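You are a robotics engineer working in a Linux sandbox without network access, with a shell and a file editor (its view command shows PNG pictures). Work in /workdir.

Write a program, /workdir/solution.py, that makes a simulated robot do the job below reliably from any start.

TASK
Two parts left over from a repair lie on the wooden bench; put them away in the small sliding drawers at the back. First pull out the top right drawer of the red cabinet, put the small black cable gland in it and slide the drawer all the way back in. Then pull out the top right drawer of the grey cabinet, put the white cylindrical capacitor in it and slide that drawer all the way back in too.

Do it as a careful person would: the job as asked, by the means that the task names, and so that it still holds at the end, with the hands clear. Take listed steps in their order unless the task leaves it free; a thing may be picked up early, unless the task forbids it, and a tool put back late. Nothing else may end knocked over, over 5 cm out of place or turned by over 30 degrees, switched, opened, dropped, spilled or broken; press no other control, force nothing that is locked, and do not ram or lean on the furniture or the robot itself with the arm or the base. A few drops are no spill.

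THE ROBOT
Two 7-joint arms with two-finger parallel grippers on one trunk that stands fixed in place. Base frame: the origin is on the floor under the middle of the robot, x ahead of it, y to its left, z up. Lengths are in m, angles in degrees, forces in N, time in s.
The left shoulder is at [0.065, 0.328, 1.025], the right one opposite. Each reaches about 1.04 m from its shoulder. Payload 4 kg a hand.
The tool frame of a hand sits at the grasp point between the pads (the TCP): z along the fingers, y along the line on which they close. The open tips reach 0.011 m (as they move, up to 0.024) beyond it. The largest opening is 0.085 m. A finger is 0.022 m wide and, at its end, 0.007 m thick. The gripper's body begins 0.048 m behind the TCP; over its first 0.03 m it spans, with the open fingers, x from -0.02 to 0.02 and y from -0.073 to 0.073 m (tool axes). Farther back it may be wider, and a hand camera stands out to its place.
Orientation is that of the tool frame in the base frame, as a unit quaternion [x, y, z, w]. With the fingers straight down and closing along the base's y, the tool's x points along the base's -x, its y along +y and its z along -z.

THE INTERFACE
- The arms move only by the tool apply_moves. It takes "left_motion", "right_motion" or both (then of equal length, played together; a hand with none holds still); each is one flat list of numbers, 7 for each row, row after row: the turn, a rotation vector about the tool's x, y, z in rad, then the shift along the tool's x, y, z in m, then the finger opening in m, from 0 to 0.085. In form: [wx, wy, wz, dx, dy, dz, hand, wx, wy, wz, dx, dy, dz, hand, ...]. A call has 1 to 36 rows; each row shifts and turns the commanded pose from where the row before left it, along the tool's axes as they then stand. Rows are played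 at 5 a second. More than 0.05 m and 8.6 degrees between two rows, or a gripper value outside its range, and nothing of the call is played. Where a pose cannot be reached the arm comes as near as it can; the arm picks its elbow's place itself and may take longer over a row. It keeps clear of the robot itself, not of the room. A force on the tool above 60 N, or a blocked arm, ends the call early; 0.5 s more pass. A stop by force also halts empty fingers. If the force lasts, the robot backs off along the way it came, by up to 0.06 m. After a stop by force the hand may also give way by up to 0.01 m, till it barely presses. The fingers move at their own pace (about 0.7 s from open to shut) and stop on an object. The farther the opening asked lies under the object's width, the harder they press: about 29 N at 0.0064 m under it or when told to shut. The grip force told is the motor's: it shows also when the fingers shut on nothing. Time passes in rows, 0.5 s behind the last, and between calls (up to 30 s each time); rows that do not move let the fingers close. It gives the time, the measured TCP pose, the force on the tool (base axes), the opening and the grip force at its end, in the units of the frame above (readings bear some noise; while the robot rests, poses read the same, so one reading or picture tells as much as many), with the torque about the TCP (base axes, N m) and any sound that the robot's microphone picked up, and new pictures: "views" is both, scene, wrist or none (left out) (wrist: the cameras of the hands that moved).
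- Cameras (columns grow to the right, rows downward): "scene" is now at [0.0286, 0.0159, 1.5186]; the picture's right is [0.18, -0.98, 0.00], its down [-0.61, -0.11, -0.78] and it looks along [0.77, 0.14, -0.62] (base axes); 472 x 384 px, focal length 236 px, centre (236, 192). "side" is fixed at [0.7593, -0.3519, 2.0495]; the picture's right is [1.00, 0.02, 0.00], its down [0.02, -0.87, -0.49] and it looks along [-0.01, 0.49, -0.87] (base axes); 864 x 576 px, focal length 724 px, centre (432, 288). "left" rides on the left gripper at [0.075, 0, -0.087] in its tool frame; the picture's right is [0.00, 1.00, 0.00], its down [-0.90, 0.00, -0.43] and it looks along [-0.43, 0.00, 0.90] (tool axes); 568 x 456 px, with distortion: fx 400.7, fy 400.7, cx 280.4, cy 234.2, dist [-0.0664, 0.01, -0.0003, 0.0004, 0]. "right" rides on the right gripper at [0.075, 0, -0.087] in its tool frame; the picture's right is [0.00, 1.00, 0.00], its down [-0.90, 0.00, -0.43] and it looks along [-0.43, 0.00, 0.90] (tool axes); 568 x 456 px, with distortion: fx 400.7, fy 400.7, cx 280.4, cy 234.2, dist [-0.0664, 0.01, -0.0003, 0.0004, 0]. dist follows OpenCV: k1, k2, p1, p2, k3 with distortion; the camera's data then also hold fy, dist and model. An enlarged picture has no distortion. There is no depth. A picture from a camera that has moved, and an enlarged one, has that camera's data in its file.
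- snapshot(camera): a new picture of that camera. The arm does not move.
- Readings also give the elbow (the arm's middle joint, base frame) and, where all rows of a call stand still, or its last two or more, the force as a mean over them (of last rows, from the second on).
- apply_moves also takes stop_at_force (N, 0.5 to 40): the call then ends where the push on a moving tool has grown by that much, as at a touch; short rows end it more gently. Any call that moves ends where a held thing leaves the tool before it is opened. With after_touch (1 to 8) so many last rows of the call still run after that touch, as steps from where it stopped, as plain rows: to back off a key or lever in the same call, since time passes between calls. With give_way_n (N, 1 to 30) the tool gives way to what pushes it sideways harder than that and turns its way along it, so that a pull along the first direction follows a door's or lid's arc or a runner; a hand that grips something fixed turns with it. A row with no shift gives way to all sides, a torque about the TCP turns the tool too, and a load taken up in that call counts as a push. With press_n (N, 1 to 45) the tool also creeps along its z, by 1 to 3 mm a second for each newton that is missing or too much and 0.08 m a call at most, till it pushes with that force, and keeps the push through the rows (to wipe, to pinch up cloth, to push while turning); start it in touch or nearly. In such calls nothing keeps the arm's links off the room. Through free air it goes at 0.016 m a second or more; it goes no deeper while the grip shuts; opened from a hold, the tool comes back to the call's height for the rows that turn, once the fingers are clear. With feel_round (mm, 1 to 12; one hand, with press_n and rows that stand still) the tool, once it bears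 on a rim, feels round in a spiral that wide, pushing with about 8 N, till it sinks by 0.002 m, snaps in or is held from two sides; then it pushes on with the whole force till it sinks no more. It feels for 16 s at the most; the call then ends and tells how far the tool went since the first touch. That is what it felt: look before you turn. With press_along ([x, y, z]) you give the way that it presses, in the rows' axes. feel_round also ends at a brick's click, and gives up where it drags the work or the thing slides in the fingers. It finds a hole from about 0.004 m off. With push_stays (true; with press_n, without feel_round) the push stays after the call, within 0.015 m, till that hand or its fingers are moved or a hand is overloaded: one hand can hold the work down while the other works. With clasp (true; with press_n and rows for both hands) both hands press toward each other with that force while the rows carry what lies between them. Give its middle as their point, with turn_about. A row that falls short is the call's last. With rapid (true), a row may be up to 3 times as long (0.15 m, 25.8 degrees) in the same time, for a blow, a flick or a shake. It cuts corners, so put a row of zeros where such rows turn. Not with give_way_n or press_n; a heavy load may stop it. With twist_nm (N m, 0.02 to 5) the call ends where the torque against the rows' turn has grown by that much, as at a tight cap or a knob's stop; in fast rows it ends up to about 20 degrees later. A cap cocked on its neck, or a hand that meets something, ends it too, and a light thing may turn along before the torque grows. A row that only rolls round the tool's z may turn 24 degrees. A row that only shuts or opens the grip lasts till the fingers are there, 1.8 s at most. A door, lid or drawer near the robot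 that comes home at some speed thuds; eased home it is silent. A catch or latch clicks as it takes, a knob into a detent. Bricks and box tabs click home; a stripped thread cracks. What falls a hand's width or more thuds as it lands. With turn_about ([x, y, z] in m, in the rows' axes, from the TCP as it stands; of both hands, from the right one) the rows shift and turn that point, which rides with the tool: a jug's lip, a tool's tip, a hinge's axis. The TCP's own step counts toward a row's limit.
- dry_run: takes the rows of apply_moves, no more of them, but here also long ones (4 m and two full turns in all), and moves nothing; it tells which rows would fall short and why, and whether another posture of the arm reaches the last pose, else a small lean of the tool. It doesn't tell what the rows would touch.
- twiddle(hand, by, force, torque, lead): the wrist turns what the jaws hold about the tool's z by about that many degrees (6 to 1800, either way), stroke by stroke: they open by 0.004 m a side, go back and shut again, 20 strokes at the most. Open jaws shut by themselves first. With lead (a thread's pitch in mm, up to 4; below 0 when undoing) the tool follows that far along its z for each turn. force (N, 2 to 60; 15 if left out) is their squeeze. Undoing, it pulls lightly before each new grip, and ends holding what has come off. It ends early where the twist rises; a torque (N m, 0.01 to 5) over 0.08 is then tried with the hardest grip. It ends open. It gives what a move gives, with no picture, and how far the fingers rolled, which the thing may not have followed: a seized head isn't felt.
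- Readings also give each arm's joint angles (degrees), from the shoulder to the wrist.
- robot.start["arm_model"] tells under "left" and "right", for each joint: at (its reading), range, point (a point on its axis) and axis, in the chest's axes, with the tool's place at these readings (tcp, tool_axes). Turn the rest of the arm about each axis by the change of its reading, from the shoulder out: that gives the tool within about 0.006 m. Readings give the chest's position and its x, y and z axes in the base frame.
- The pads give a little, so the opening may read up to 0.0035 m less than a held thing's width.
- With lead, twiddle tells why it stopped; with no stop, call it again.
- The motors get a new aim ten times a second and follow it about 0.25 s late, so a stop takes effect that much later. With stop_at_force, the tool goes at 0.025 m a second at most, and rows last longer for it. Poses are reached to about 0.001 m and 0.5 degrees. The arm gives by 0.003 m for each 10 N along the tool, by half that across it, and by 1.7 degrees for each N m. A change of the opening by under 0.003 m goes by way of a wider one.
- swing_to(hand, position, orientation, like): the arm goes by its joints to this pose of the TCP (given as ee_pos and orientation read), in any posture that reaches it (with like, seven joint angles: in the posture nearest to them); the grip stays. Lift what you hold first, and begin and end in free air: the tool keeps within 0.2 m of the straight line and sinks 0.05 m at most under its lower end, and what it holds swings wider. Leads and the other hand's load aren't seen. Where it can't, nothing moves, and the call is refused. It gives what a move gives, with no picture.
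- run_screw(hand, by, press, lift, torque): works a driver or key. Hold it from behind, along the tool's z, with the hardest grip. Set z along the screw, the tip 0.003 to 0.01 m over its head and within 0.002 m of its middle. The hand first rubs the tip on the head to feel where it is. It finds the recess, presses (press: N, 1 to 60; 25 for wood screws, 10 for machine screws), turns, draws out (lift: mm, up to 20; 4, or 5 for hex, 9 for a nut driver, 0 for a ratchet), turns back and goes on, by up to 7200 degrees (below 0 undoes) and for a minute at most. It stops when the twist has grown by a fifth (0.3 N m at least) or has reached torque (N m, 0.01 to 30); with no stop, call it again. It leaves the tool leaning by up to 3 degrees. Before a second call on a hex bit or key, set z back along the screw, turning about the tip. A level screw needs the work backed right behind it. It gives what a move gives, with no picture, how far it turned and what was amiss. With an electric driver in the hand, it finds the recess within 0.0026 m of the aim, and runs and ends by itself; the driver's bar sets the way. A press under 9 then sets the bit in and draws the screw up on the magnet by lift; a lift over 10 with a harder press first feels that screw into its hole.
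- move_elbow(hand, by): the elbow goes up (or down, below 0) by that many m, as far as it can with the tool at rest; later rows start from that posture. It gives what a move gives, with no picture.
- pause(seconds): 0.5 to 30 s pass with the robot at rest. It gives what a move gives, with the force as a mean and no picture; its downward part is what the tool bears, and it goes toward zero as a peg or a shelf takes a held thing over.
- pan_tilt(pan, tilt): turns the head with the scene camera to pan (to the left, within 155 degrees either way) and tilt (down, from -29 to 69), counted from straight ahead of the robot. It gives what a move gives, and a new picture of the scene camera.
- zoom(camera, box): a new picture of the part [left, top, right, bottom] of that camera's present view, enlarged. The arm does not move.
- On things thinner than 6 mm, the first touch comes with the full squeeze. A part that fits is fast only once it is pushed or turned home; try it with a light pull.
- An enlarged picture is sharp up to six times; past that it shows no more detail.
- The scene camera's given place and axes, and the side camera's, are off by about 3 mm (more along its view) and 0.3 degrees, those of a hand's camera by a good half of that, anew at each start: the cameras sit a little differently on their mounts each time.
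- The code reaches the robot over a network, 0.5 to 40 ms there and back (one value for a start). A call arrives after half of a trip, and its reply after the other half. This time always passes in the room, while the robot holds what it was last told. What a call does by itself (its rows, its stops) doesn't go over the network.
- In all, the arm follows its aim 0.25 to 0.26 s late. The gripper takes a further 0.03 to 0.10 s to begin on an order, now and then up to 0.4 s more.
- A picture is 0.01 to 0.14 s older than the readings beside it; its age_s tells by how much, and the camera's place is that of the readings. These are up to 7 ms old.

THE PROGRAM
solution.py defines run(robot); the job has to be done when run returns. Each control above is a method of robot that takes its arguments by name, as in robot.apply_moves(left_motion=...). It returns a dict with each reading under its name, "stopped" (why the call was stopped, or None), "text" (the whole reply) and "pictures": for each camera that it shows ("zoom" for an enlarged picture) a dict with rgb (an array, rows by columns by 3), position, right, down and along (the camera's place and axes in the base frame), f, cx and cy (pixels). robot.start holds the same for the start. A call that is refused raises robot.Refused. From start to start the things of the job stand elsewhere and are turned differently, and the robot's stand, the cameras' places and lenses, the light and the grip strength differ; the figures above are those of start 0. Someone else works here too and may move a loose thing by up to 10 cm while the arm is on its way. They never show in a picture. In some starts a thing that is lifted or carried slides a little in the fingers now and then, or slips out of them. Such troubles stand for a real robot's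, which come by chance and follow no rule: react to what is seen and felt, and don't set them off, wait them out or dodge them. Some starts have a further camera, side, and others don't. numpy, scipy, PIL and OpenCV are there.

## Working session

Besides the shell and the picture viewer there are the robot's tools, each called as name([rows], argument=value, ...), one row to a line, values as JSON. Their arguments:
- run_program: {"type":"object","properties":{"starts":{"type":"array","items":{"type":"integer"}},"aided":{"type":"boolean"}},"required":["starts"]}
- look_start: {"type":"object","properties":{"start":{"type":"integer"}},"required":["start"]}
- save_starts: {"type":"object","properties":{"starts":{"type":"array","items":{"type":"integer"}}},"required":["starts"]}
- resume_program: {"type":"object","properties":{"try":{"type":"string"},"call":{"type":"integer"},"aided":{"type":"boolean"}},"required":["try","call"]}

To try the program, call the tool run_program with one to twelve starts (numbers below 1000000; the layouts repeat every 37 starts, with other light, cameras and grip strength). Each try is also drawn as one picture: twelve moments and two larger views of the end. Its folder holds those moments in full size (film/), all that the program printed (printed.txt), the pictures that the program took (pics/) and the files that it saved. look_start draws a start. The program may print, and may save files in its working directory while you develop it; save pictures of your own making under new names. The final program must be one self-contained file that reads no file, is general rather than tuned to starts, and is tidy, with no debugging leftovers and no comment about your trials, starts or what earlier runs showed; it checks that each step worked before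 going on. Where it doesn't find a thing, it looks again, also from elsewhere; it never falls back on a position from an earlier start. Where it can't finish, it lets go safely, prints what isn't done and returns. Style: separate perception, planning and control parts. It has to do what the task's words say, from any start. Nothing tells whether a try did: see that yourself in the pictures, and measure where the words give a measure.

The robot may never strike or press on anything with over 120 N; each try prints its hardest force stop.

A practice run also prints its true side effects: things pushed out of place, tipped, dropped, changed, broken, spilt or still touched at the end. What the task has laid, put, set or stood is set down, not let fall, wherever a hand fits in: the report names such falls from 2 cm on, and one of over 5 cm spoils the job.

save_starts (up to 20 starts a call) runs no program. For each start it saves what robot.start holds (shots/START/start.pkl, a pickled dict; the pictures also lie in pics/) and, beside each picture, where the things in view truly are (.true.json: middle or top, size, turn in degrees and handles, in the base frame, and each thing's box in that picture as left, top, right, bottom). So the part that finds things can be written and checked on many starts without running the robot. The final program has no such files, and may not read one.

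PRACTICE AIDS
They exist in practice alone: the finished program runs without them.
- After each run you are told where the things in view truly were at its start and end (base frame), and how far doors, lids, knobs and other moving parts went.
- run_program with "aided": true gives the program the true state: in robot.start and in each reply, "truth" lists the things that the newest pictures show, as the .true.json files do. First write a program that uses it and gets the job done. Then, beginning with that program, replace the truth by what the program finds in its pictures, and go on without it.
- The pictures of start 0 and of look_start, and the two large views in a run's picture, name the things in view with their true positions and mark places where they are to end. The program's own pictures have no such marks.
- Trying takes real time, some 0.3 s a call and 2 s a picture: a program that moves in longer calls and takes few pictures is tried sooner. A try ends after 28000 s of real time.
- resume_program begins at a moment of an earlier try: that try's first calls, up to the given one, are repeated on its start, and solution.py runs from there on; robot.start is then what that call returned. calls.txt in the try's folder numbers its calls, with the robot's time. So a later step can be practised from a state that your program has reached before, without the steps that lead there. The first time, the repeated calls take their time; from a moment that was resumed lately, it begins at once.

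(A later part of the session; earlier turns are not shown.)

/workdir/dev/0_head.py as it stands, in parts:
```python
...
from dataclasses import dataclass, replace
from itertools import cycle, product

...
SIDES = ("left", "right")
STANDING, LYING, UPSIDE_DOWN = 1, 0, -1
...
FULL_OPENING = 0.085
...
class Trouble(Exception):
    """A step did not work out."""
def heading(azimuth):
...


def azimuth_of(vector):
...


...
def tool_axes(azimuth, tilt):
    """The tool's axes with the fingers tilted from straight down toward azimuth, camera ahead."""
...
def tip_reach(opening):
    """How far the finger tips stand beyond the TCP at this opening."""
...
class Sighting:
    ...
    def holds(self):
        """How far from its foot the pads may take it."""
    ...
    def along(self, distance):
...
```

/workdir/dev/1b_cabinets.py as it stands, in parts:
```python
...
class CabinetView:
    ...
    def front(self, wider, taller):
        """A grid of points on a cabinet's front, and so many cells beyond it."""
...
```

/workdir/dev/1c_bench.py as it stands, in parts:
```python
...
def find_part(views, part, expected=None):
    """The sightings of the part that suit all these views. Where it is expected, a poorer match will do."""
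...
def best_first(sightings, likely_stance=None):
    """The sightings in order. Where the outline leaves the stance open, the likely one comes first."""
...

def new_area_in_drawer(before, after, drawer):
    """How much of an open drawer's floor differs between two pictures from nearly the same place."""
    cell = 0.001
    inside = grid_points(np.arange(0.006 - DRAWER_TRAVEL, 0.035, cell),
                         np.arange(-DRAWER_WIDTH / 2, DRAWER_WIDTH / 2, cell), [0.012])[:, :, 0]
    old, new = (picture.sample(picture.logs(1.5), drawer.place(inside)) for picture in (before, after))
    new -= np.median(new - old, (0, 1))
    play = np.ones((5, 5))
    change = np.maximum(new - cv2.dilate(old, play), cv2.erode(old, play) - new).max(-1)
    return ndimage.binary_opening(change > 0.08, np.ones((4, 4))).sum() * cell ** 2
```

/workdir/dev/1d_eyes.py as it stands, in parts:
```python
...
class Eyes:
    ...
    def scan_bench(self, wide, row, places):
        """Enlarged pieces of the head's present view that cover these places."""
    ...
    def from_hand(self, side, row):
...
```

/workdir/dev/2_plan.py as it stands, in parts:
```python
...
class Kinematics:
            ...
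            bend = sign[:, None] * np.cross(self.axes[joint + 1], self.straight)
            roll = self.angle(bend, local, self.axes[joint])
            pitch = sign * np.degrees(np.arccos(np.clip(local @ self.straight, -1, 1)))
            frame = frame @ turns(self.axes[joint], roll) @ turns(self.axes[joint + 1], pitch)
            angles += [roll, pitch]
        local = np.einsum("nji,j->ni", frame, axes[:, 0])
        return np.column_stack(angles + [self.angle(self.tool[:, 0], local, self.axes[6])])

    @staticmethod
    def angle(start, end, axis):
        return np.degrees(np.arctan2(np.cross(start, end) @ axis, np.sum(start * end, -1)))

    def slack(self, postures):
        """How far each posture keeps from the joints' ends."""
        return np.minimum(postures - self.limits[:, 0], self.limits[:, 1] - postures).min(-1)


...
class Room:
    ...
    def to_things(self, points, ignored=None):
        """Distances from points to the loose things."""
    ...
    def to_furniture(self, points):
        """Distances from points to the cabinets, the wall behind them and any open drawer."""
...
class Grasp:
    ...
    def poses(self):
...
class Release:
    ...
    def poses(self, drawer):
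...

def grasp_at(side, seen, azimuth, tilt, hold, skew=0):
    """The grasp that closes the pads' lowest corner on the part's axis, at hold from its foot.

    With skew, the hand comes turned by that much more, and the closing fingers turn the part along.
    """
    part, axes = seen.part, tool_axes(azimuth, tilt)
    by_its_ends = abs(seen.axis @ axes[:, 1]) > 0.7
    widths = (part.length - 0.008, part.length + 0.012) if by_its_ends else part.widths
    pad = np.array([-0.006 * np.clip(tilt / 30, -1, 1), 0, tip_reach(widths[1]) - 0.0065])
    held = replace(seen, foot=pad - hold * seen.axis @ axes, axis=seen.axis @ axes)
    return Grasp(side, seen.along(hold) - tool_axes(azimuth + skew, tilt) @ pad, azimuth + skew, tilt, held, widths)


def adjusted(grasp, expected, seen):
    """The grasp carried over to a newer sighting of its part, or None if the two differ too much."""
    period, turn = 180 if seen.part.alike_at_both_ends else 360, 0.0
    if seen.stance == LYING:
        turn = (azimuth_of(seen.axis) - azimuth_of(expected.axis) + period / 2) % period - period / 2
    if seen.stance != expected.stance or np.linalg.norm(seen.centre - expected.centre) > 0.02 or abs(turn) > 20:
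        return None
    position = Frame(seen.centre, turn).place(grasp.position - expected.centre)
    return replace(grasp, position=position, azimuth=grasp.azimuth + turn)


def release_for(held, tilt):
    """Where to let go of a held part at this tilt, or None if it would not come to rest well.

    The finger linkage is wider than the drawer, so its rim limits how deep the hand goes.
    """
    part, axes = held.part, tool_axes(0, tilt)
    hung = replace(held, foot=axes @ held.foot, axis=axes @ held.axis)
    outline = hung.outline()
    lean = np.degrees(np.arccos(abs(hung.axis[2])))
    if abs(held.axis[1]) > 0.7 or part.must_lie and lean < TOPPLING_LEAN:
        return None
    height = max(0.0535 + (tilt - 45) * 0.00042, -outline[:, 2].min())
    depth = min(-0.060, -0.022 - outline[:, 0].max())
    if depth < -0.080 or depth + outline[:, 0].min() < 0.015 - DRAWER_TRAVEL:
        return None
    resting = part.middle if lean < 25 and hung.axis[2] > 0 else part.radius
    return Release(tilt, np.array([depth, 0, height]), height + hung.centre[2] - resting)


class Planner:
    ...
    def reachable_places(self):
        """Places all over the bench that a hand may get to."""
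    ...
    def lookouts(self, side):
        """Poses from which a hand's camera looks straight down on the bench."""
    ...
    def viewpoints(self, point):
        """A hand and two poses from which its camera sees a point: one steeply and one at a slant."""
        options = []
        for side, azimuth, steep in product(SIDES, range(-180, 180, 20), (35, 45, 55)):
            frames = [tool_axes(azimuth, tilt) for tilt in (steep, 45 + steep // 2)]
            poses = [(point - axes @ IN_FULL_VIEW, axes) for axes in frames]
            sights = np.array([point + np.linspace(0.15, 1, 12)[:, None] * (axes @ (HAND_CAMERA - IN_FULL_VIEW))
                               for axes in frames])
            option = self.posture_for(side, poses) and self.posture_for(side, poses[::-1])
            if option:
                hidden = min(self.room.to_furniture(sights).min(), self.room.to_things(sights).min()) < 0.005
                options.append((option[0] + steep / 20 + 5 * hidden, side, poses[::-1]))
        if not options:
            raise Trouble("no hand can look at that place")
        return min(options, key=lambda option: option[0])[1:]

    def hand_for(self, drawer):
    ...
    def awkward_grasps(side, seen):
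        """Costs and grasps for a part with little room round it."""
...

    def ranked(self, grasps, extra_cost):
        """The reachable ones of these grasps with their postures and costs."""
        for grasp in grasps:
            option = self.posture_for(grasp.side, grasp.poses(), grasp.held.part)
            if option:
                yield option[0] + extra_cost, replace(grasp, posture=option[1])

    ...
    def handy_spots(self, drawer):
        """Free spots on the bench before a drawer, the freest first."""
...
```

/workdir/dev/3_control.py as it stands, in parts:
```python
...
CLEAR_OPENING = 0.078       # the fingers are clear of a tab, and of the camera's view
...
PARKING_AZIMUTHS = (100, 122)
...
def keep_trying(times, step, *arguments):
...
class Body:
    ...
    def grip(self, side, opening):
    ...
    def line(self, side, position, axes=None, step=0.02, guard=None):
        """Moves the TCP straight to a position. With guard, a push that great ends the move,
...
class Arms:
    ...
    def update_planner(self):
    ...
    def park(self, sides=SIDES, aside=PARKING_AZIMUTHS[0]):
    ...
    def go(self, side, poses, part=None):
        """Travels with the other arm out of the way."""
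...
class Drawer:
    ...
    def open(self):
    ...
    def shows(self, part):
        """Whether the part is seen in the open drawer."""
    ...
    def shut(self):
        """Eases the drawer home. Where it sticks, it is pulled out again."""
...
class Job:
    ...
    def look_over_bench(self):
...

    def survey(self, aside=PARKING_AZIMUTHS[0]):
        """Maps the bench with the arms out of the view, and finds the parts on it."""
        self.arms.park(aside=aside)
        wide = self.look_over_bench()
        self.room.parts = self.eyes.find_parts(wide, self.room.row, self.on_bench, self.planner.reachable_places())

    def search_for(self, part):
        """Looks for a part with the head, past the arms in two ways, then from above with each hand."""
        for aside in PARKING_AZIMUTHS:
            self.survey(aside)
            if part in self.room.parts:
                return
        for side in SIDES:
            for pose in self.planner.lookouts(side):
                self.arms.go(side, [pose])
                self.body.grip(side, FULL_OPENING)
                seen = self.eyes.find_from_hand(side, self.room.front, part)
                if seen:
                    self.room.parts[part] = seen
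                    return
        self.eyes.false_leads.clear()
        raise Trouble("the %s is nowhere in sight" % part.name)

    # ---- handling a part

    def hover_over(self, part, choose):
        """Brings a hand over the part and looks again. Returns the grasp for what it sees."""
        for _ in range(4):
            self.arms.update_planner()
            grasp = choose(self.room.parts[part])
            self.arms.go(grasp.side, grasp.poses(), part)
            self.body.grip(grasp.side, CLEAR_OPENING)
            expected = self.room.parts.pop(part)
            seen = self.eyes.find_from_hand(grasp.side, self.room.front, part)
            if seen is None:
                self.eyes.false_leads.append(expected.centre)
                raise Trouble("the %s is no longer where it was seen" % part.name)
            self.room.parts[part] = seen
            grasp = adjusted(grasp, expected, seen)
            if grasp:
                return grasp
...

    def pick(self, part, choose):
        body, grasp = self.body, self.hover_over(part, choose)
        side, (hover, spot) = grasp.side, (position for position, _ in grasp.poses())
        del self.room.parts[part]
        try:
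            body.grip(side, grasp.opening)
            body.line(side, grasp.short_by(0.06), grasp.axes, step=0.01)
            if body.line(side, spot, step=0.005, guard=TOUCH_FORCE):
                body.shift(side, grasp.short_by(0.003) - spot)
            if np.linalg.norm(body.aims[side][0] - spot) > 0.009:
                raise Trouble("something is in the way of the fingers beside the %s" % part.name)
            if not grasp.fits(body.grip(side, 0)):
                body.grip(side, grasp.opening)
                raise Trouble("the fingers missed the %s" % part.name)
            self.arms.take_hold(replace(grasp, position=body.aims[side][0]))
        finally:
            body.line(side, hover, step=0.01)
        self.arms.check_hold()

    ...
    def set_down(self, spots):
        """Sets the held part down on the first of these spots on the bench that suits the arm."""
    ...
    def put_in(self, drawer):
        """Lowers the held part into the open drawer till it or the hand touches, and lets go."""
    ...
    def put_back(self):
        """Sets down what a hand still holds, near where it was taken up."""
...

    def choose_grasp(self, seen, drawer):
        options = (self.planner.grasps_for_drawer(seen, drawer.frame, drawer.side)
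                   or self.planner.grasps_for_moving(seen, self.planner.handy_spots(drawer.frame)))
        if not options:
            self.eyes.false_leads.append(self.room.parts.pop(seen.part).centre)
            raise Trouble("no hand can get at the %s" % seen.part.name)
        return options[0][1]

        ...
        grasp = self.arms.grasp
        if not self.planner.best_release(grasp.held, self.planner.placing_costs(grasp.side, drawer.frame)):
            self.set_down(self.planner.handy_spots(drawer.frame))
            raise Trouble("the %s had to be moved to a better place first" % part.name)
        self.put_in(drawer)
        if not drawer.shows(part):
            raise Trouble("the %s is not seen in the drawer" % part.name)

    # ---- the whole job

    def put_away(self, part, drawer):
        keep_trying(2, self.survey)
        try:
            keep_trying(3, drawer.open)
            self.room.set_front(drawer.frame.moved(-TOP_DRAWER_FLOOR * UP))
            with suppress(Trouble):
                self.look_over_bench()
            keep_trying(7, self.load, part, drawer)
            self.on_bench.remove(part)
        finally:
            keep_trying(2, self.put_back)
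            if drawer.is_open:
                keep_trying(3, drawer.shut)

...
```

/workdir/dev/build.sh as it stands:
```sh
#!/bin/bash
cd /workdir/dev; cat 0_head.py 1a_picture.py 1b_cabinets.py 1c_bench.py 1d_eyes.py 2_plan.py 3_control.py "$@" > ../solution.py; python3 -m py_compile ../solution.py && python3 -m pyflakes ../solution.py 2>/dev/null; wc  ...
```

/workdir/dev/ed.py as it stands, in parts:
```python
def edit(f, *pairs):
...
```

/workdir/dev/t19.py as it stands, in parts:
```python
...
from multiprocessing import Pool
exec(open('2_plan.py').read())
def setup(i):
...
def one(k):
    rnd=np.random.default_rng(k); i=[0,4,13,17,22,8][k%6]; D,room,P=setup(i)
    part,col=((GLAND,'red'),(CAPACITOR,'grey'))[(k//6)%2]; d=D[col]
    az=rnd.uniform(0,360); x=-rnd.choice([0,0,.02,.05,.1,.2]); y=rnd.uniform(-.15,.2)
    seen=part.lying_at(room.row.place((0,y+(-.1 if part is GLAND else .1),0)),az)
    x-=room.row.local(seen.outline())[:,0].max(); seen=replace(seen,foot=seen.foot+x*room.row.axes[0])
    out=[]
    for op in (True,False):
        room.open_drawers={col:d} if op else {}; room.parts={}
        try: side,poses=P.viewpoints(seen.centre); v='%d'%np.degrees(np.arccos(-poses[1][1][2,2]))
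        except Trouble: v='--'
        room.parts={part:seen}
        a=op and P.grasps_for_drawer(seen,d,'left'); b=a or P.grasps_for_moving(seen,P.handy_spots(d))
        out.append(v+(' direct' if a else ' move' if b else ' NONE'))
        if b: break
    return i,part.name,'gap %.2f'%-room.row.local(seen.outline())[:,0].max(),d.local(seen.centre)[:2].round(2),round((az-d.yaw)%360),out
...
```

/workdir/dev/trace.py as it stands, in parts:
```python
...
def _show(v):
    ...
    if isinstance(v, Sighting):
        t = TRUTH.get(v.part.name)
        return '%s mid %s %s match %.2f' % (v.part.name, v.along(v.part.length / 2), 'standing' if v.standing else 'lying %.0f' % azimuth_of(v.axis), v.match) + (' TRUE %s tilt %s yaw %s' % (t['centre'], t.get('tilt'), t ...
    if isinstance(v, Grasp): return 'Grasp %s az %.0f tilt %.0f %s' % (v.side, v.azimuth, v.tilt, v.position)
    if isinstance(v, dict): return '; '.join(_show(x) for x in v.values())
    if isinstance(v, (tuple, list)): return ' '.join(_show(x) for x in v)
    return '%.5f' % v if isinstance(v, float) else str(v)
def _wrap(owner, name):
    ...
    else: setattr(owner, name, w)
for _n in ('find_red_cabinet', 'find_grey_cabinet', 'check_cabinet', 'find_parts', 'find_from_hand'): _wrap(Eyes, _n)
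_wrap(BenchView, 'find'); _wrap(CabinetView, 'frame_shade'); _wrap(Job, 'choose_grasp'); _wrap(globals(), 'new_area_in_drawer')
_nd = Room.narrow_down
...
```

```bash
cd /workdir/dev; cat > e7.py <<'E'
from ed import edit
s=open('2_plan.py').read()
a=s.index('def grasp_at('); b=s.index('def adjusted(')
s=s[:a]+'''def grasp_at(side, seen, azimuth, tilt, hold, short=0.0):
    """The grasp that closes the pads' lowest corner on the part's axis, at hold from its foot, or short of it."""
    part, axes = seen.part, tool_axes(azimuth, tilt)
    across = abs(seen.axis @ axes[:, 1]) > 0.2
    widths = (part.widths[0], part.length + 0.014) if across else part.widths
    pad = np.array([-0.006 * np.clip(tilt / 30, -1, 1), 0, tip_reach(part.widths[1]) - 0.0065])
    pad += short * heading(azimuth) @ axes
    held = replace(seen, foot=pad - hold * seen.axis @ axes, axis=seen.axis @ axes)
    return Grasp(side, seen.along(hold) - axes @ pad, azimuth, tilt, held, widths)


'''+s[b:]
a=s.index('    @staticmethod\n    def awkward_grasps('); b=s.index('    def ranked(')
s=s[:a]+'''    def awkward_grasps(self, side, seen):
        """Costs and grasps for a part with little room round it. The closing fingers may turn a lying part."""
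        hold = seen.part.middle if seen.stance == LYING else seen.holds[0]
        for turn, tilt, short in product(range(0, 360, 15), (15, 35, 55), (0, 0.006)):
            grasp = grasp_at(side, seen, self.room.front.yaw + turn, tilt, hold, short)
            across = abs(grasp.held.axis[1])
            yield 1 + 4 * across - 2.5 * across ** 2 + 150 * short, replace(grasp, slanted=True)

'''+s[b:]
s=s.replace('''        if not options:
            raise Trouble("no hand can look at that place")
        return min(options, key=lambda option: option[0])[1:]
''','''        return min(options, key=lambda option: option[0])[1:] if options else None
''')
s=s.replace('''            if option:
                hidden = min(self.room.to_furniture(sights).min(), self.room.to_things(sights).min()) < 0.005
                options.append((option[0] + steep / 20 + 5 * hidden, side, poses[::-1]))
''','''            if option:
                hidden = min(self.room.to_furniture(sights).min(), self.room.to_things(sights).min()) < 0.005
                options.append((option[0] + steep / 20 + 5 * hidden, side, poses[::-1]))
''')
s=s.replace('''"""A hand and two poses from which its camera sees a point: one steeply and one at a slant."""''','''"""A hand and two poses from which its camera sees a point, at a slant and steeply; or None."""''')
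s=s.replace("    if abs(held.axis[1]) > 0.7 or part.must_lie","    if abs(held.axis[1]) > 0.2 or part.must_lie")
open('2_plan.py','w').write(s)

s=open('3_control.py').read()
a=s.index('    def survey('); b=s.index('    def pick(')
s=s[:a]+'''    def survey(self, aside=PARKING_AZIMUTHS[0]):
        """Maps the bench with the arms out of the view. Returns each part's sightings, the best first."""
        self.arms.park(aside=aside)
        wide = self.look_over_bench()
        views = list(self.eyes.scan_bench(wide, self.room.row, self.planner.reachable_places()))
        sightings = {part: best_first([seen for view in views for seen in find_part([view], part)], STANDING)
                     for part in self.on_bench}
        self.room.parts = {part: found[0] for part, found in sightings.items() if found}
        return sightings

    def look_from(self, side, poses):
        """What a hand's camera sees of the bench from these poses."""
        self.arms.go(side, poses)
        self.body.grip(side, FULL_OPENING)
        views = []
        for pose in poses:
            self.body.line(side, *pose)
            views.append(self.eyes.from_hand(side, self.room.front))
        return views

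    def follow_up(self, part, leads):
        """Takes a close look at the best of these leads. Tells whether one of them is the part."""
        self.room.parts.pop(part, None)
        for lead in distinct(leads)[:3]:
            self.arms.update_planner()
            viewpoints = self.planner.viewpoints(lead.centre)
            found = best_first(find_part(self.look_from(*viewpoints), part, lead)) if viewpoints else []
            if found:
                self.room.parts[part] = found[0]
                return True
        return False

    def search_for(self, part, drawer):
        """Looks for a part with the head; then again with the drawer shut, and from above with each hand."""
        if self.follow_up(part, self.survey()[part]):
            return
        if drawer.is_open:
            drawer.shut()
        if self.follow_up(part, self.survey(PARKING_AZIMUTHS[1])[part]):
            return
        for side in SIDES:
            for pose in self.planner.lookouts(side):
                if self.follow_up(part, best_first(find_part(self.look_from(side, [pose]), part))):
                    return
        raise Trouble("the %s is nowhere in sight" % part.name)

    # ---- handling a part

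    def hover_over(self, part, grasps_for):
        """Brings a hand over the part and looks again. Returns the grasp for what it sees."""
        for _ in range(4):
            self.arms.update_planner()
            expected = self.room.parts[part]
            options = grasps_for(expected)
            if not options:
                raise Trouble("no hand can get at the %s" % part.name)
            grasp = options[0][1]
            self.arms.go(grasp.side, grasp.poses(), part)
            self.body.grip(grasp.side, CLEAR_OPENING)
            found = find_part([self.eyes.from_hand(grasp.side, self.room.front)], part, expected)
            if not found:
                raise Trouble("the %s is no longer where it was seen" % part.name)
            self.room.parts[part] = best_first(found, expected.stance)[0]
            grasp = adjusted(grasp, expected, self.room.parts[part])
            if grasp:
                return grasp
        raise Trouble("the %s does not stay where it is seen" % part.name)

'''+s[b:]
s=s.replace('''    def pick(self, part, choose):
        body, grasp = self.body, self.hover_over(part, choose)
        side, (hover, spot) = grasp.side, (position for position, _ in grasp.poses())
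        del self.room.parts[part]
''','''    def pick(self, part, grasps_for):
        try:
            grasp = self.hover_over(part, grasps_for)
        finally:
            del self.room.parts[part]
        body, side, (hover, spot) = self.body, grasp.side, (position for position, _ in grasp.poses())
''')
a=s.index('    def choose_grasp('); b=s.index('    # ---- the whole job')
s=s[:a]+'''    def fetch(self, part, drawer):
        """Moves a part that is hard to get at to a free spot. If the drawer is in the way, it is shut meanwhile."""
        spots = self.planner.handy_spots(drawer.frame)
        grasps_for = partial(self.planner.grasps_for_moving, spots=spots)
        if drawer.is_open and not grasps_for(self.room.parts[part]):
            drawer.shut()
        self.pick(part, grasps_for)
        self.set_down(spots)
        if not drawer.is_open:
            drawer.open()

    def load(self, part, drawer):
        """Gets the part into the drawer, from wherever it is now."""
        self.put_back()
        if part not in self.room.parts:
            if drawer.is_open and drawer.shows(part):
                return
            self.search_for(part, drawer)
        grasps_for = partial(self.planner.grasps_for_drawer, drawer=drawer.frame, preferred=drawer.side)
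        if not (drawer.is_open and grasps_for(self.room.parts[part])):
            self.fetch(part, drawer)
        self.pick(part, grasps_for)
        self.put_in(drawer)
        if not drawer.shows(part):
            raise Trouble("the %s is not seen in the drawer" % part.name)

'''+s[b:]
s=s.replace('''        keep_trying(2, self.survey)
        try:
''','''        sightings = keep_trying(2, self.survey)[part]
        if sightings and sightings[0].stance != STANDING:
            self.follow_up(part, sightings)
        try:
''')
open('3_control.py','w').write(s)
edit('1c_bench.py',('''def new_area_in_drawer''','''def distinct(sightings):
    """These sightings without those that are at the place of an earlier one."""
    return [seen for i, seen in enumerate(sightings)
            if all(np.linalg.norm(seen.centre - earlier.centre) > 0.04 for earlier in sightings[:i])]


def new_area_in_drawer'''))
edit('0_head.py',('from itertools import','from functools import partial\nfrom itertools import'))
edit('t19.py',('''        try: side,poses=P.viewpoints(seen.centre); v='%d'%np.degrees(np.arccos(-poses[1][1][2,2]))
        except Trouble: v='--'
''','''        v=P.viewpoints(seen.centre); v='%.0f'%np.degrees(np.arccos(-v[1][1][1][2,2])) if v else '--'
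'''),('''' move' if b else''','''' move t%d y%.1f'%(b[0][1].tilt,b[0][1].held.axis[1]) if b else'''))
edit('trace.py',("'standing' if v.standing else 'lying %.0f' % azimuth_of(v.axis)","{1: 'standing', -1: 'upside-down', 0: 'lying %.0f' % azimuth_of(v.axis)}[v.stance]"),
("for _n in ('find_red_cabinet', 'find_grey_cabinet', 'check_cabinet', 'find_parts', 'find_from_hand')","for _n in ('find_red_cabinet', 'find_grey_cabinet', 'check_cabinet')"),
("_wrap(BenchView, 'find'); ",""),("_wrap(Job, 'choose_grasp'); ","_wrap(Job, 'hover_over'); _wrap(globals(), 'best_first'); "),
("return ' '.join(_show(x) for x in v)","return ' | '.join(_show(x) if i == 0 else _show(x).split(' TRUE')[0] for i, x in enumerate(v[:3]))"))
E
python3 e7.py; ./build.sh trace.py drop.py; time python3 t19.py 72 | grep -E 'gap -?0.0[02]|NONE'
```

```text
1713 ../solution.py
13 cable gland gap -0.00 [-0.01  0.18] 94 ['45 move t55 y-1.0']
17 cable gland gap -0.00 [-0.02  0.18] 31 ['35 move t55 y-0.5']
17 cable gland gap -0.00 [-0.01 -0.06] 251 ['-- NONE', '45 NONE']
22 cable gland gap -0.00 [-0.02  0.16] 307 ['45 move t55 y0.8']
13 cable gland gap -0.00 [-0.02  0.15] 175 ['45 move t55 y-0.1']
17 cable gland gap -0.00 [-0.02 -0.06] 181 ['-- NONE', '45 NONE']
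22 cable gland gap -0.00 [-0.01  0.23] 263 ['45 move t55 y1.0']
22 cable gland gap -0.00 [-0.02  0.08] 222 ['45 move t55 y0.7']
8 cable gland gap 0.00 [-0.02  0.08] 335 ['35 move t55 y0.4']
8 cable gland gap 0.00 [-0.02  0.09] 349 ['35 move t55 y0.2']
0 cable gland gap 0.02 [-0.03  0.21] 65 ['45 move t55 y-0.9']
0 cable gland gap 0.02 [-0.04  0.08] 140 ['45 move t55 y-0.6']
0 cable gland gap 0.02 [-0.04 -0.09] 117 ['-- move t55 y-0.7']
13 capacitor gap -0.00 [-0.03 -0.22] 118 ['45 move t55 y-0.9']
22 capacitor gap -0.00 [-0.03 -0.05] 344 ['45 move t55 y0.3']
0 capacitor gap -0.00 [-0.03 -0.24] 144 ['45 move t55 y-0.6']
13 capacitor gap -0.00 [-0.02 -0.29] 101 ['45 move t55 y-1.0']
22 capacitor gap -0.00 [-0.03 -0.25] 1 ['35 direct']
22 capacitor gap -0.00 [-0.03 -0.24] 326 ['35 move t55 y0.6']
0 capacitor gap -0.00 [-0.02 -0.31] 80 ['45 move t55 y-1.0']
0 capacitor gap -0.00 [-0.03 -0.31] 333 ['45 move t55 y0.5']
22 capacitor gap -0.00 [-0.03 -0.22] 137 ['35 move t55 y-0.7']
4 capacitor gap 0.02 [-0.05 -0.24] 196 ['35 direct']
17 capacitor gap 0.02 [-0.04 -0.09] 281 ['35 move t55 y1.0']
8 capacitor gap 0.02 [-0.04 -0.29] 295 ['35 move t55 y0.9']
4 capacitor gap 0.02 [-0.05 -0.1 ] 10 ['45 direct']
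17 capacitor gap 0.02 [-0.05 -0.02] 160 ['45 move t55 y-0.6']
4 capacitor gap 0.02 [-0.04 -0.33] 280 ['35 move t55 y1.0']
13 capacitor gap 0.02 [-0.04  0.01] 261 ['55 move t55 y0.8']
8 capacitor gap 0.02 [-0.05 -0.07] 136 ['35 move t55 y-0.9']
real	2m48.321s
user	4m49.516s
sys	0m1.608s
```

run_program(starts=[8,15,16,18,19,11], aided=true)

```text
start 8: the program ran to its end; ended at 1207 s after 476 calls; force stops 0; side effects: none; picture: runs/014_start8/film.png
truly, at the start (base frame, m): third top right small parts cabinet drawer middle [0.622, -0.842, 1.098], slid to 0.0 (shut 0.0, open 0.125); cable gland middle [0.4, -0.25, 0.867], turned 107.0 degrees; second top right small parts cabinet drawer middle [0.926, -0.538, 1.098], slid to 0.0 (shut 0.0, open 0.125); capacitor middle [0.441, -0.412, 0.881], turned 69.0 degrees; second top right small parts cabinet drawer inside top [0.927, -0.539, 1.081], turned -135.0 degrees; returned pump middle [0.202, -0.632, 0.99], turned -115.0 degrees; returned pump middle [0.079, -0.71, 0.99], turned -150.0 degrees; safety goggles middle [0.318, -0.813, 0.887], turned -125.0 degrees; oil can middle [0.128, -0.933, 0.943], turned -135.0 degrees
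truly, at the end (base frame, m): third top right small parts cabinet drawer middle [0.622, -0.842, 1.098], slid to -0.0 (shut 0.0, open 0.125); cable gland middle [0.411, -0.759, 0.859], turned 158.0 degrees; second top right small parts cabinet drawer middle [0.926, -0.538, 1.098], slid to -0.0 (shut 0.0, open 0.125); capacitor middle [0.894, -0.515, 1.096], turned 49.0 degrees; returned pump middle [0.079, -0.71, 0.99], turned -150.0 degrees; oil can middle [0.128, -0.933, 0.943], turned -135.0 degrees
truly, parts that move: third top right small parts cabinet drawer slides from 0 (shut) to 125 (open) mm: 0 at the start, 0 to 124.8 on the way, -0 at the end; second top right small parts cabinet drawer slides from 0 (shut) to 125 (open) mm: 0 at the start, 0 to 124.8 on the way, -0 at the end; fourth top second small parts cabinet drawer slides from 0 (shut) to 125 (open) mm: 0 at the start, 0 to 0 on the way, 0 at the end; fourth top third small parts cabinet drawer slides from 0 (shut) to 125 (open) mm: 0 at the start, 0 to 0 on the way, 0 at the end; fourth top right small parts cabinet drawer slides from 0 (shut) to 125 (open) mm: 0 at the start, 0 to 0 on the way, 0 at the end; fourth second right small parts cabinet drawer slides from 0 (shut) to 125 (open) mm: 0 at the start, 0 to 0 on the way, 0 at the end; fourth second third small parts cabinet drawer slides from 0 (shut) to 125 (open) mm: 0 at the start, 0 to 0 on the way, 0 at the end; fourth third right small parts cabinet drawer slides from 0 (shut) to 125 (open) mm: 0 at the start, 0 to 0 on the way, 0 at the end
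Trying again: the cable gland slipped out of the fingers.
Trying again: the cable gland is nowhere in sight.
Trying again: the cable gland is nowhere in sight.
Trying again: the cable gland is nowhere in sight.
Trying again: the cable gland is nowhere in sight.
Trying again: the cable gland is nowhere in sight.
Trying again: the capacitor slipped out of the fingers.
Not done: putting the cable gland away in the red cabinet: the cable gland is nowhere in sight.

start 15: the program ran to its end; ended at 978 s after 400 calls; force stops 0; side effects: none; picture: runs/014_start15/film.png
truly, at the start (base frame, m): third top right small parts cabinet drawer middle [0.842, 0.551, 1.098], slid to 0.0 (shut 0.0, open 0.125); cable gland middle [0.368, 0.47, 0.867], turned -123.0 degrees; second top right small parts cabinet drawer middle [0.538, 0.855, 1.098], slid to 0.0 (shut 0.0, open 0.125); capacitor middle [0.516, 0.352, 0.881], turned -123.0 degrees; returned pump middle [0.632, 0.131, 0.99], turned -25.0 degrees
truly, at the end (base frame, m): third top right small parts cabinet drawer middle [0.842, 0.551, 1.098], slid to -0.0 (shut 0.0, open 0.125); cable gland middle [0.46, 0.375, 0.859], turned 139.0 degrees; second top right small parts cabinet drawer middle [0.538, 0.855, 1.098], slid to -0.0 (shut 0.0, open 0.125); capacitor middle [0.535, 0.85, 1.096], turned 135.0 degrees; second top right small parts cabinet drawer inside top [0.539, 0.856, 1.081], turned -45.0 degrees; top right small parts cabinet drawer middle [0.234, 1.159, 1.098], slid to 0.0 (shut 0.0, open 0.125); wire brush middle [-0.092, 0.827, 0.87], turned 40.0 degrees; second top left small parts cabinet drawer middle [0.332, 1.061, 1.098], slid to 0.0 (shut 0.0, open 0.125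); top second small parts cabinet drawer middle [0.096, 1.296, 1.098], slid to 0.0 (shut 0.0, open 0.125); cross screwdriver middle [-0.177, 0.884, 0.865], turned 50.0 degrees; second right small parts cabinet drawer middle [0.234, 1.159, 1.025], slid to 0.0 (shut 0.0, open 0.125)
truly, parts that move: third top right small parts cabinet drawer slides from 0 (shut) to 125 (open) mm: 0 at the start, 0 to 124.8 on the way, -0 at the end; second top right small parts cabinet drawer slides from 0 (shut) to 125 (open) mm: 0 at the start, 0 to 124.8 on the way, -0 at the end; third top left small parts cabinet drawer slides from 0 (shut) to 125 (open) mm: 0 at the start, 0 to 0 on the way, 0 at the end; third top second small parts cabinet drawer slides from 0 (shut) to 125 (open) mm: 0 at the start, 0 to 0 on the way, 0 at the end; third second left small parts cabinet drawer slides from 0 (shut) to 125 (open) mm: 0 at the start, 0 to 0 on the way, 0 at the end; third second second small parts cabinet drawer slides from 0 (shut) to 125 (open) mm: 0 at the start, 0 to 0 on the way, 0 at the end; second top third small parts cabinet drawer slides from 0 (shut) to 125 (open) mm: 0 at the start, 0 to 0 on the way, 0 at the end; second top second small parts cabinet drawer slides from 0 (shut) to 125 (open) mm: 0 at the start, 0 to 0 on the way, 0 at the end
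Trying again: the cable gland slipped out of the fingers.
Trying again: the fingers missed the cable gland.
Trying again: the fingers missed the cable gland.
Trying again: the fingers missed the cable gland.
Trying again: the fingers missed the cable gland.
Trying again: the fingers missed the cable gland.
Trying again: the capacitor slipped out of the fingers.
Not done: putting the cable gland away in the red cabinet: the fingers missed the cable gland.

start 16: the program ran to its end; ended at 511 s after 225 calls; force stops 0; side effects: none; picture: runs/014_start16/film.png
truly, at the start (base frame, m): third top right small parts cabinet drawer middle [0.985, -0.255, 1.098], slid to 0.0 (shut 0.0, open 0.125); cable gland middle [0.515, 0.135, 0.867], turned 172.0 degrees; second top right small parts cabinet drawer middle [0.985, 0.175, 1.098], slid to 0.0 (shut 0.0, open 0.125); capacitor middle [0.493, -0.238, 0.881], turned -9.0 degrees; returned pump middle [0.54, -0.404, 0.99], turned -70.0 degrees; returned pump middle [0.508, -0.547, 0.99], turned -105.0 degrees; ear defenders middle [0.716, 0.35, 0.891], turned -90.0 degrees; wire brush middle [0.52, 0.6, 0.87], turned -5.0 degrees; safety goggles middle [0.75, -0.45, 0.887], turned -80.0 degrees
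truly, at the end (base frame, m): third top right small parts cabinet drawer middle [0.985, -0.255, 1.098], slid to -0.0 (shut 0.0, open 0.125); cable gland middle [0.986, -0.257, 1.098], turned 60.0 degrees; second top right small parts cabinet drawer middle [0.985, 0.175, 1.098], slid to -0.0 (shut 0.0, open 0.125); capacitor middle [0.975, 0.174, 1.096], turned 89.0 degrees; second top right small parts cabinet drawer inside top [0.987, 0.175, 1.081], turned -90.0 degrees
truly, parts that move: third top right small parts cabinet drawer slides from 0 (shut) to 125 (open) mm: 0 at the start, 0 to 124.8 on the way, -0 at the end; second top right small parts cabinet drawer slides from 0 (shut) to 125 (open) mm: 0 at the start, 0 to 124.8 on the way, -0 at the end; third top third small parts cabinet drawer slides from 0 (shut) to 125 (open) mm: 0 at the start, 0 to 0 on the way, 0 at the end; third second right small parts cabinet drawer slides from 0 (shut) to 125 (open) mm: 0 at the start, 0 to 0 on the way, 0 at the end; fourth top left small parts cabinet drawer slides from 0 (shut) to 125 (open) mm: 0 at the start, 0 to 0 on the way, 0 at the end; third second third small parts cabinet drawer slides from 0 (shut) to 125 (open) mm: 0 at the start, 0 to 0 on the way, 0 at the end; third top second small parts cabinet drawer slides from 0 (shut) to 125 (open) mm: 0 at the start, 0 to 0 on the way, 0 at the end; fourth second left small parts cabinet drawer slides from 0 (shut) to 125 (open) mm: 0 at the start, 0 to 0 on the way, 0 at the end
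Trying again: the cable gland slipped out of the fingers.
Trying again: the capacitor slipped out of the fingers.
Both parts are put away, and both drawers are shut.

start 18: the program ran to its end; ended at 801 s after 298 calls; force stops 0; side effects: none; picture: runs/014_start18/film.png
truly, at the start (base frame, m): third top right small parts cabinet drawer middle [0.842, 0.551, 1.098], slid to 0.0 (shut 0.0, open 0.125); cable gland middle [0.25, 0.33, 0.867], turned -123.0 degrees; third top right small parts cabinet drawer inside top [0.843, 0.552, 1.081], turned -45.0 degrees; second top right small parts cabinet drawer middle [0.538, 0.855, 1.098], slid to 0.0 (shut 0.0, open 0.125); capacitor middle [0.486, 0.249, 0.881], turned 179.0 degrees; returned pump middle [0.632, 0.131, 0.99], turned -25.0 degrees
truly, at the end (base frame, m): third top right small parts cabinet drawer middle [0.842, 0.551, 1.098], slid to -0.0 (shut 0.0, open 0.125); cable gland middle [0.593, 0.669, 0.867], turned -149.0 degrees; second top right small parts cabinet drawer middle [0.538, 0.855, 1.098], slid to -0.0 (shut 0.0, open 0.125); capacitor middle [0.538, 0.855, 1.096], turned -45.0 degrees; second top right small parts cabinet drawer inside top [0.539, 0.856, 1.081], turned -45.0 degrees; top right small parts cabinet drawer middle [0.234, 1.159, 1.098], slid to 0.0 (shut 0.0, open 0.125); wire brush middle [-0.092, 0.827, 0.87], turned 40.0 degrees; top third small parts cabinet drawer middle [0.165, 1.228, 1.098], slid to 0.0 (shut 0.0, open 0.125); top second small parts cabinet drawer middle [0.096, 1.296, 1.098], slid to 0.0 (shut 0.0, open 0.125); cross screwdriver middle [-0.177, 0.884, 0.865], turned 50.0 degrees; second top left small parts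 cabinet drawer middle [0.332, 1.061, 1.098], slid to 0.0 (shut 0.0, open 0.125); second right small parts cabinet drawer middle [0.234, 1.159, 1.025], slid to 0.0 (shut 0.0, open 0.125); second third small parts cabinet drawer middle [0.165, 1.228, 1.025], slid to 0.0 (shut 0.0, open 0.125)
truly, parts that move: third top right small parts cabinet drawer slides from 0 (shut) to 125 (open) mm: 0 at the start, 0 to 124.7 on the way, -0 at the end; second top right small parts cabinet drawer slides from 0 (shut) to 125 (open) mm: 0 at the start, 0 to 124.8 on the way, -0 at the end; third top left small parts cabinet drawer slides from 0 (shut) to 125 (open) mm: 0 at the start, 0 to 0 on the way, 0 at the end; third top second small parts cabinet drawer slides from 0 (shut) to 125 (open) mm: 0 at the start, 0 to 0 on the way, 0 at the end; third second left small parts cabinet drawer slides from 0 (shut) to 125 (open) mm: 0 at the start, 0 to 0 on the way, 0 at the end; third second second small parts cabinet drawer slides from 0 (shut) to 125 (open) mm: 0 at the start, 0 to 0 on the way, 0 at the end; second second right small parts cabinet drawer slides from 0 (shut) to 125 (open) mm: 0 at the start, 0 to 0 on the way, 0 at the end; second top third small parts cabinet drawer slides from 0 (shut) to 125 (open) mm: 0 at the start, 0 to 0 on the way, 0 at the end
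Trying again: the cable gland slipped out of the fingers.
Trying again: the cable gland slipped out of the fingers.
Trying again: the left arm was stopped: stopped (left hand): the held thing left the tool; the commanded pose is now the measured one.
Trying again: no hand can get at the cable gland.
Trying again: no hand can get at the cable gland.
Trying again: no hand can get at the cable gland.
Trying again: the capacitor slipped out of the fingers.
Not done: putting the cable gland away in the red cabinet: no hand can get at the cable gland.

start 19: the program ran to its end; ended at 791 s after 359 calls; force stops 0; side effects: none; picture: runs/014_start19/film.png
truly, at the start (base frame, m): third top right small parts cabinet drawer middle [0.877, 0.516, 1.098], slid to 0.0 (shut 0.0, open 0.125); cable gland middle [0.412, 0.448, 0.867], turned -95.0 degrees; second top right small parts cabinet drawer middle [0.573, 0.82, 1.098], slid to 0.0 (shut 0.0, open 0.125); capacitor middle [0.477, 0.255, 0.881], turned 77.0 degrees; returned pump middle [0.667, 0.096, 0.99], turned -25.0 degrees
truly, at the end (base frame, m): third top right small parts cabinet drawer middle [0.877, 0.516, 1.098], slid to -0.0 (shut 0.0, open 0.125); cable gland middle [0.88, 0.504, 1.09], turned -15.0 degrees; third top right small parts cabinet drawer inside top [0.878, 0.517, 1.081], turned -45.0 degrees; second top right small parts cabinet drawer middle [0.573, 0.82, 1.098], slid to -0.0 (shut 0.0, open 0.125); capacitor middle [0.418, 0.689, 0.865], turned 37.0 degrees; top third small parts cabinet drawer middle [0.2, 1.192, 1.098], slid to 0.0 (shut 0.0, open 0.125); top right small parts cabinet drawer middle [0.269, 1.124, 1.098], slid to 0.0 (shut 0.0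, open 0.125); wire brush middle [-0.057, 0.792, 0.87], turned 40.0 degrees; top second small parts cabinet drawer middle [0.132, 1.261, 1.098], slid to 0.0 (shut 0.0, open 0.125); cross screwdriver middle [-0.141, 0.849, 0.865], turned 50.0 degrees; second third small parts cabinet drawer middle [0.2, 1.192, 1.025], slid to 0.0 (shut 0.0, open 0.125); second right small parts cabinet drawer middle [0.269, 1.124, 1.025], slid to 0.0 (shut 0.0, open 0.125)
truly, parts that move: third top right small parts cabinet drawer slides from 0 (shut) to 125 (open) mm: 0 at the start, 0 to 124.8 on the way, -0 at the end; second top right small parts cabinet drawer slides from 0 (shut) to 125 (open) mm: 0 at the start, 0 to 124.8 on the way, -0 at the end; third top left small parts cabinet drawer slides from 0 (shut) to 125 (open) mm: 0 at the start, 0 to 0 on the way, 0 at the end; second top third small parts cabinet drawer slides from 0 (shut) to 125 (open) mm: 0 at the start, 0 to 0 on the way, 0 at the end; third top second small parts cabinet drawer slides from 0 (shut) to 125 (open) mm: 0 at the start, 0 to 0 on the way, 0 at the end; second second right small parts cabinet drawer slides from 0 (shut) to 125 (open) mm: 0 at the start, 0 to 0 on the way, 0 at the end; third second left small parts cabinet drawer slides from 0 (shut) to 125 (open) mm: 0 at the start, 0 to 0 on the way, 0 at the end; second top second small parts cabinet drawer slides from 0 (shut) to 125 (open) mm: 0 at the start, 0 to 0 on the way, 0 at the end
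Trying again: the fingers missed the cable gland.
Trying again: the cable gland slipped out of the fingers.
refused swing_to
Trying again: the capacitor slipped out of the fingers.
Trying again: no hand can get at the capacitor.
Trying again: no hand can get at the capacitor.
Trying again: no hand can get at the capacitor.
Trying again: no hand can get at the capacitor.
Trying again: no hand can get at the capacitor.
Not done: putting the capacitor away in the grey cabinet: no hand can get at the capacitor.

start 11: the program ran to its end; ended at 421 s after 195 calls; force stops 0; side effects: none; picture: runs/014_start11/film.png
truly, at the start (base frame, m): third top right small parts cabinet drawer middle [0.985, -0.205, 1.098], slid to 0.0 (shut 0.0, open 0.125); cable gland middle [0.483, 0.017, 0.867], turned 65.0 degrees; second top right small parts cabinet drawer middle [0.985, 0.225, 1.098], slid to 0.0 (shut 0.0, open 0.125); capacitor middle [0.626, -0.15, 0.881], turned -65.0 degrees; second top right small parts cabinet drawer inside top [0.987, 0.225, 1.081], turned -90.0 degrees; returned pump middle [0.54, -0.354, 0.99], turned -70.0 degrees; returned pump middle [0.508, -0.497, 0.99], turned -105.0 degrees; ear defenders middle [0.67, 0.4, 0.891], turned -90.0 degrees; safety goggles middle [0.75, -0.4, 0.887], turned -80.0 degrees; wire brush middle [0.52, 0.65, 0.87], turned -5.0 degrees
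truly, at the end (base frame, m): third top right small parts cabinet drawer middle [0.985, -0.205, 1.098], slid to -0.0 (shut 0.0, open 0.125); cable gland middle [0.994, -0.201, 1.098], turned 47.0 degrees; third top right small parts cabinet drawer inside top [0.987, -0.205, 1.081], turned -90.0 degrees; second top right small parts cabinet drawer middle [0.985, 0.225, 1.098], slid to -0.0 (shut 0.0, open 0.125); capacitor middle [0.964, 0.225, 1.096], turned -90.0 degrees; second top right small parts cabinet drawer inside top [0.987, 0.225, 1.081], turned -90.0 degrees
truly, parts that move: third top right small parts cabinet drawer slides from 0 (shut) to 125 (open) mm: 0 at the start, 0 to 124.8 on the way, -0 at the end; second top right small parts cabinet drawer slides from 0 (shut) to 125 (open) mm: 0 at the start, 0 to 124.8 on the way, -0 at the end; fourth top second small parts cabinet drawer slides from 0 (shut) to 125 (open) mm: 0 at the start, 0 to 0 on the way, 0 at the end; fourth top left small parts cabinet drawer slides from 0 (shut) to 125 (open) mm: 0 at the start, 0 to 0 on the way, 0 at the end; fourth top third small parts cabinet drawer slides from 0 (shut) to 125 (open) mm: 0 at the start, 0 to 0 on the way, 0 at the end; fourth second second small parts cabinet drawer slides from 0 (shut) to 125 (open) mm: 0 at the start, 0 to 0 on the way, 0 at the end; fourth second left small parts cabinet drawer slides from 0 (shut) to 125 (open) mm: 0 at the start, 0 to 0 on the way, 0 at the end; fourth top right small parts cabinet drawer slides from 0 (shut) to 125 (open) mm: 0 at the start, 0 to 0 on the way, 0 at the end
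Trying again: no clear path for the right arm.
Trying again: the capacitor slipped out of the fingers.
Both parts are put away, and both drawers are shut.
```

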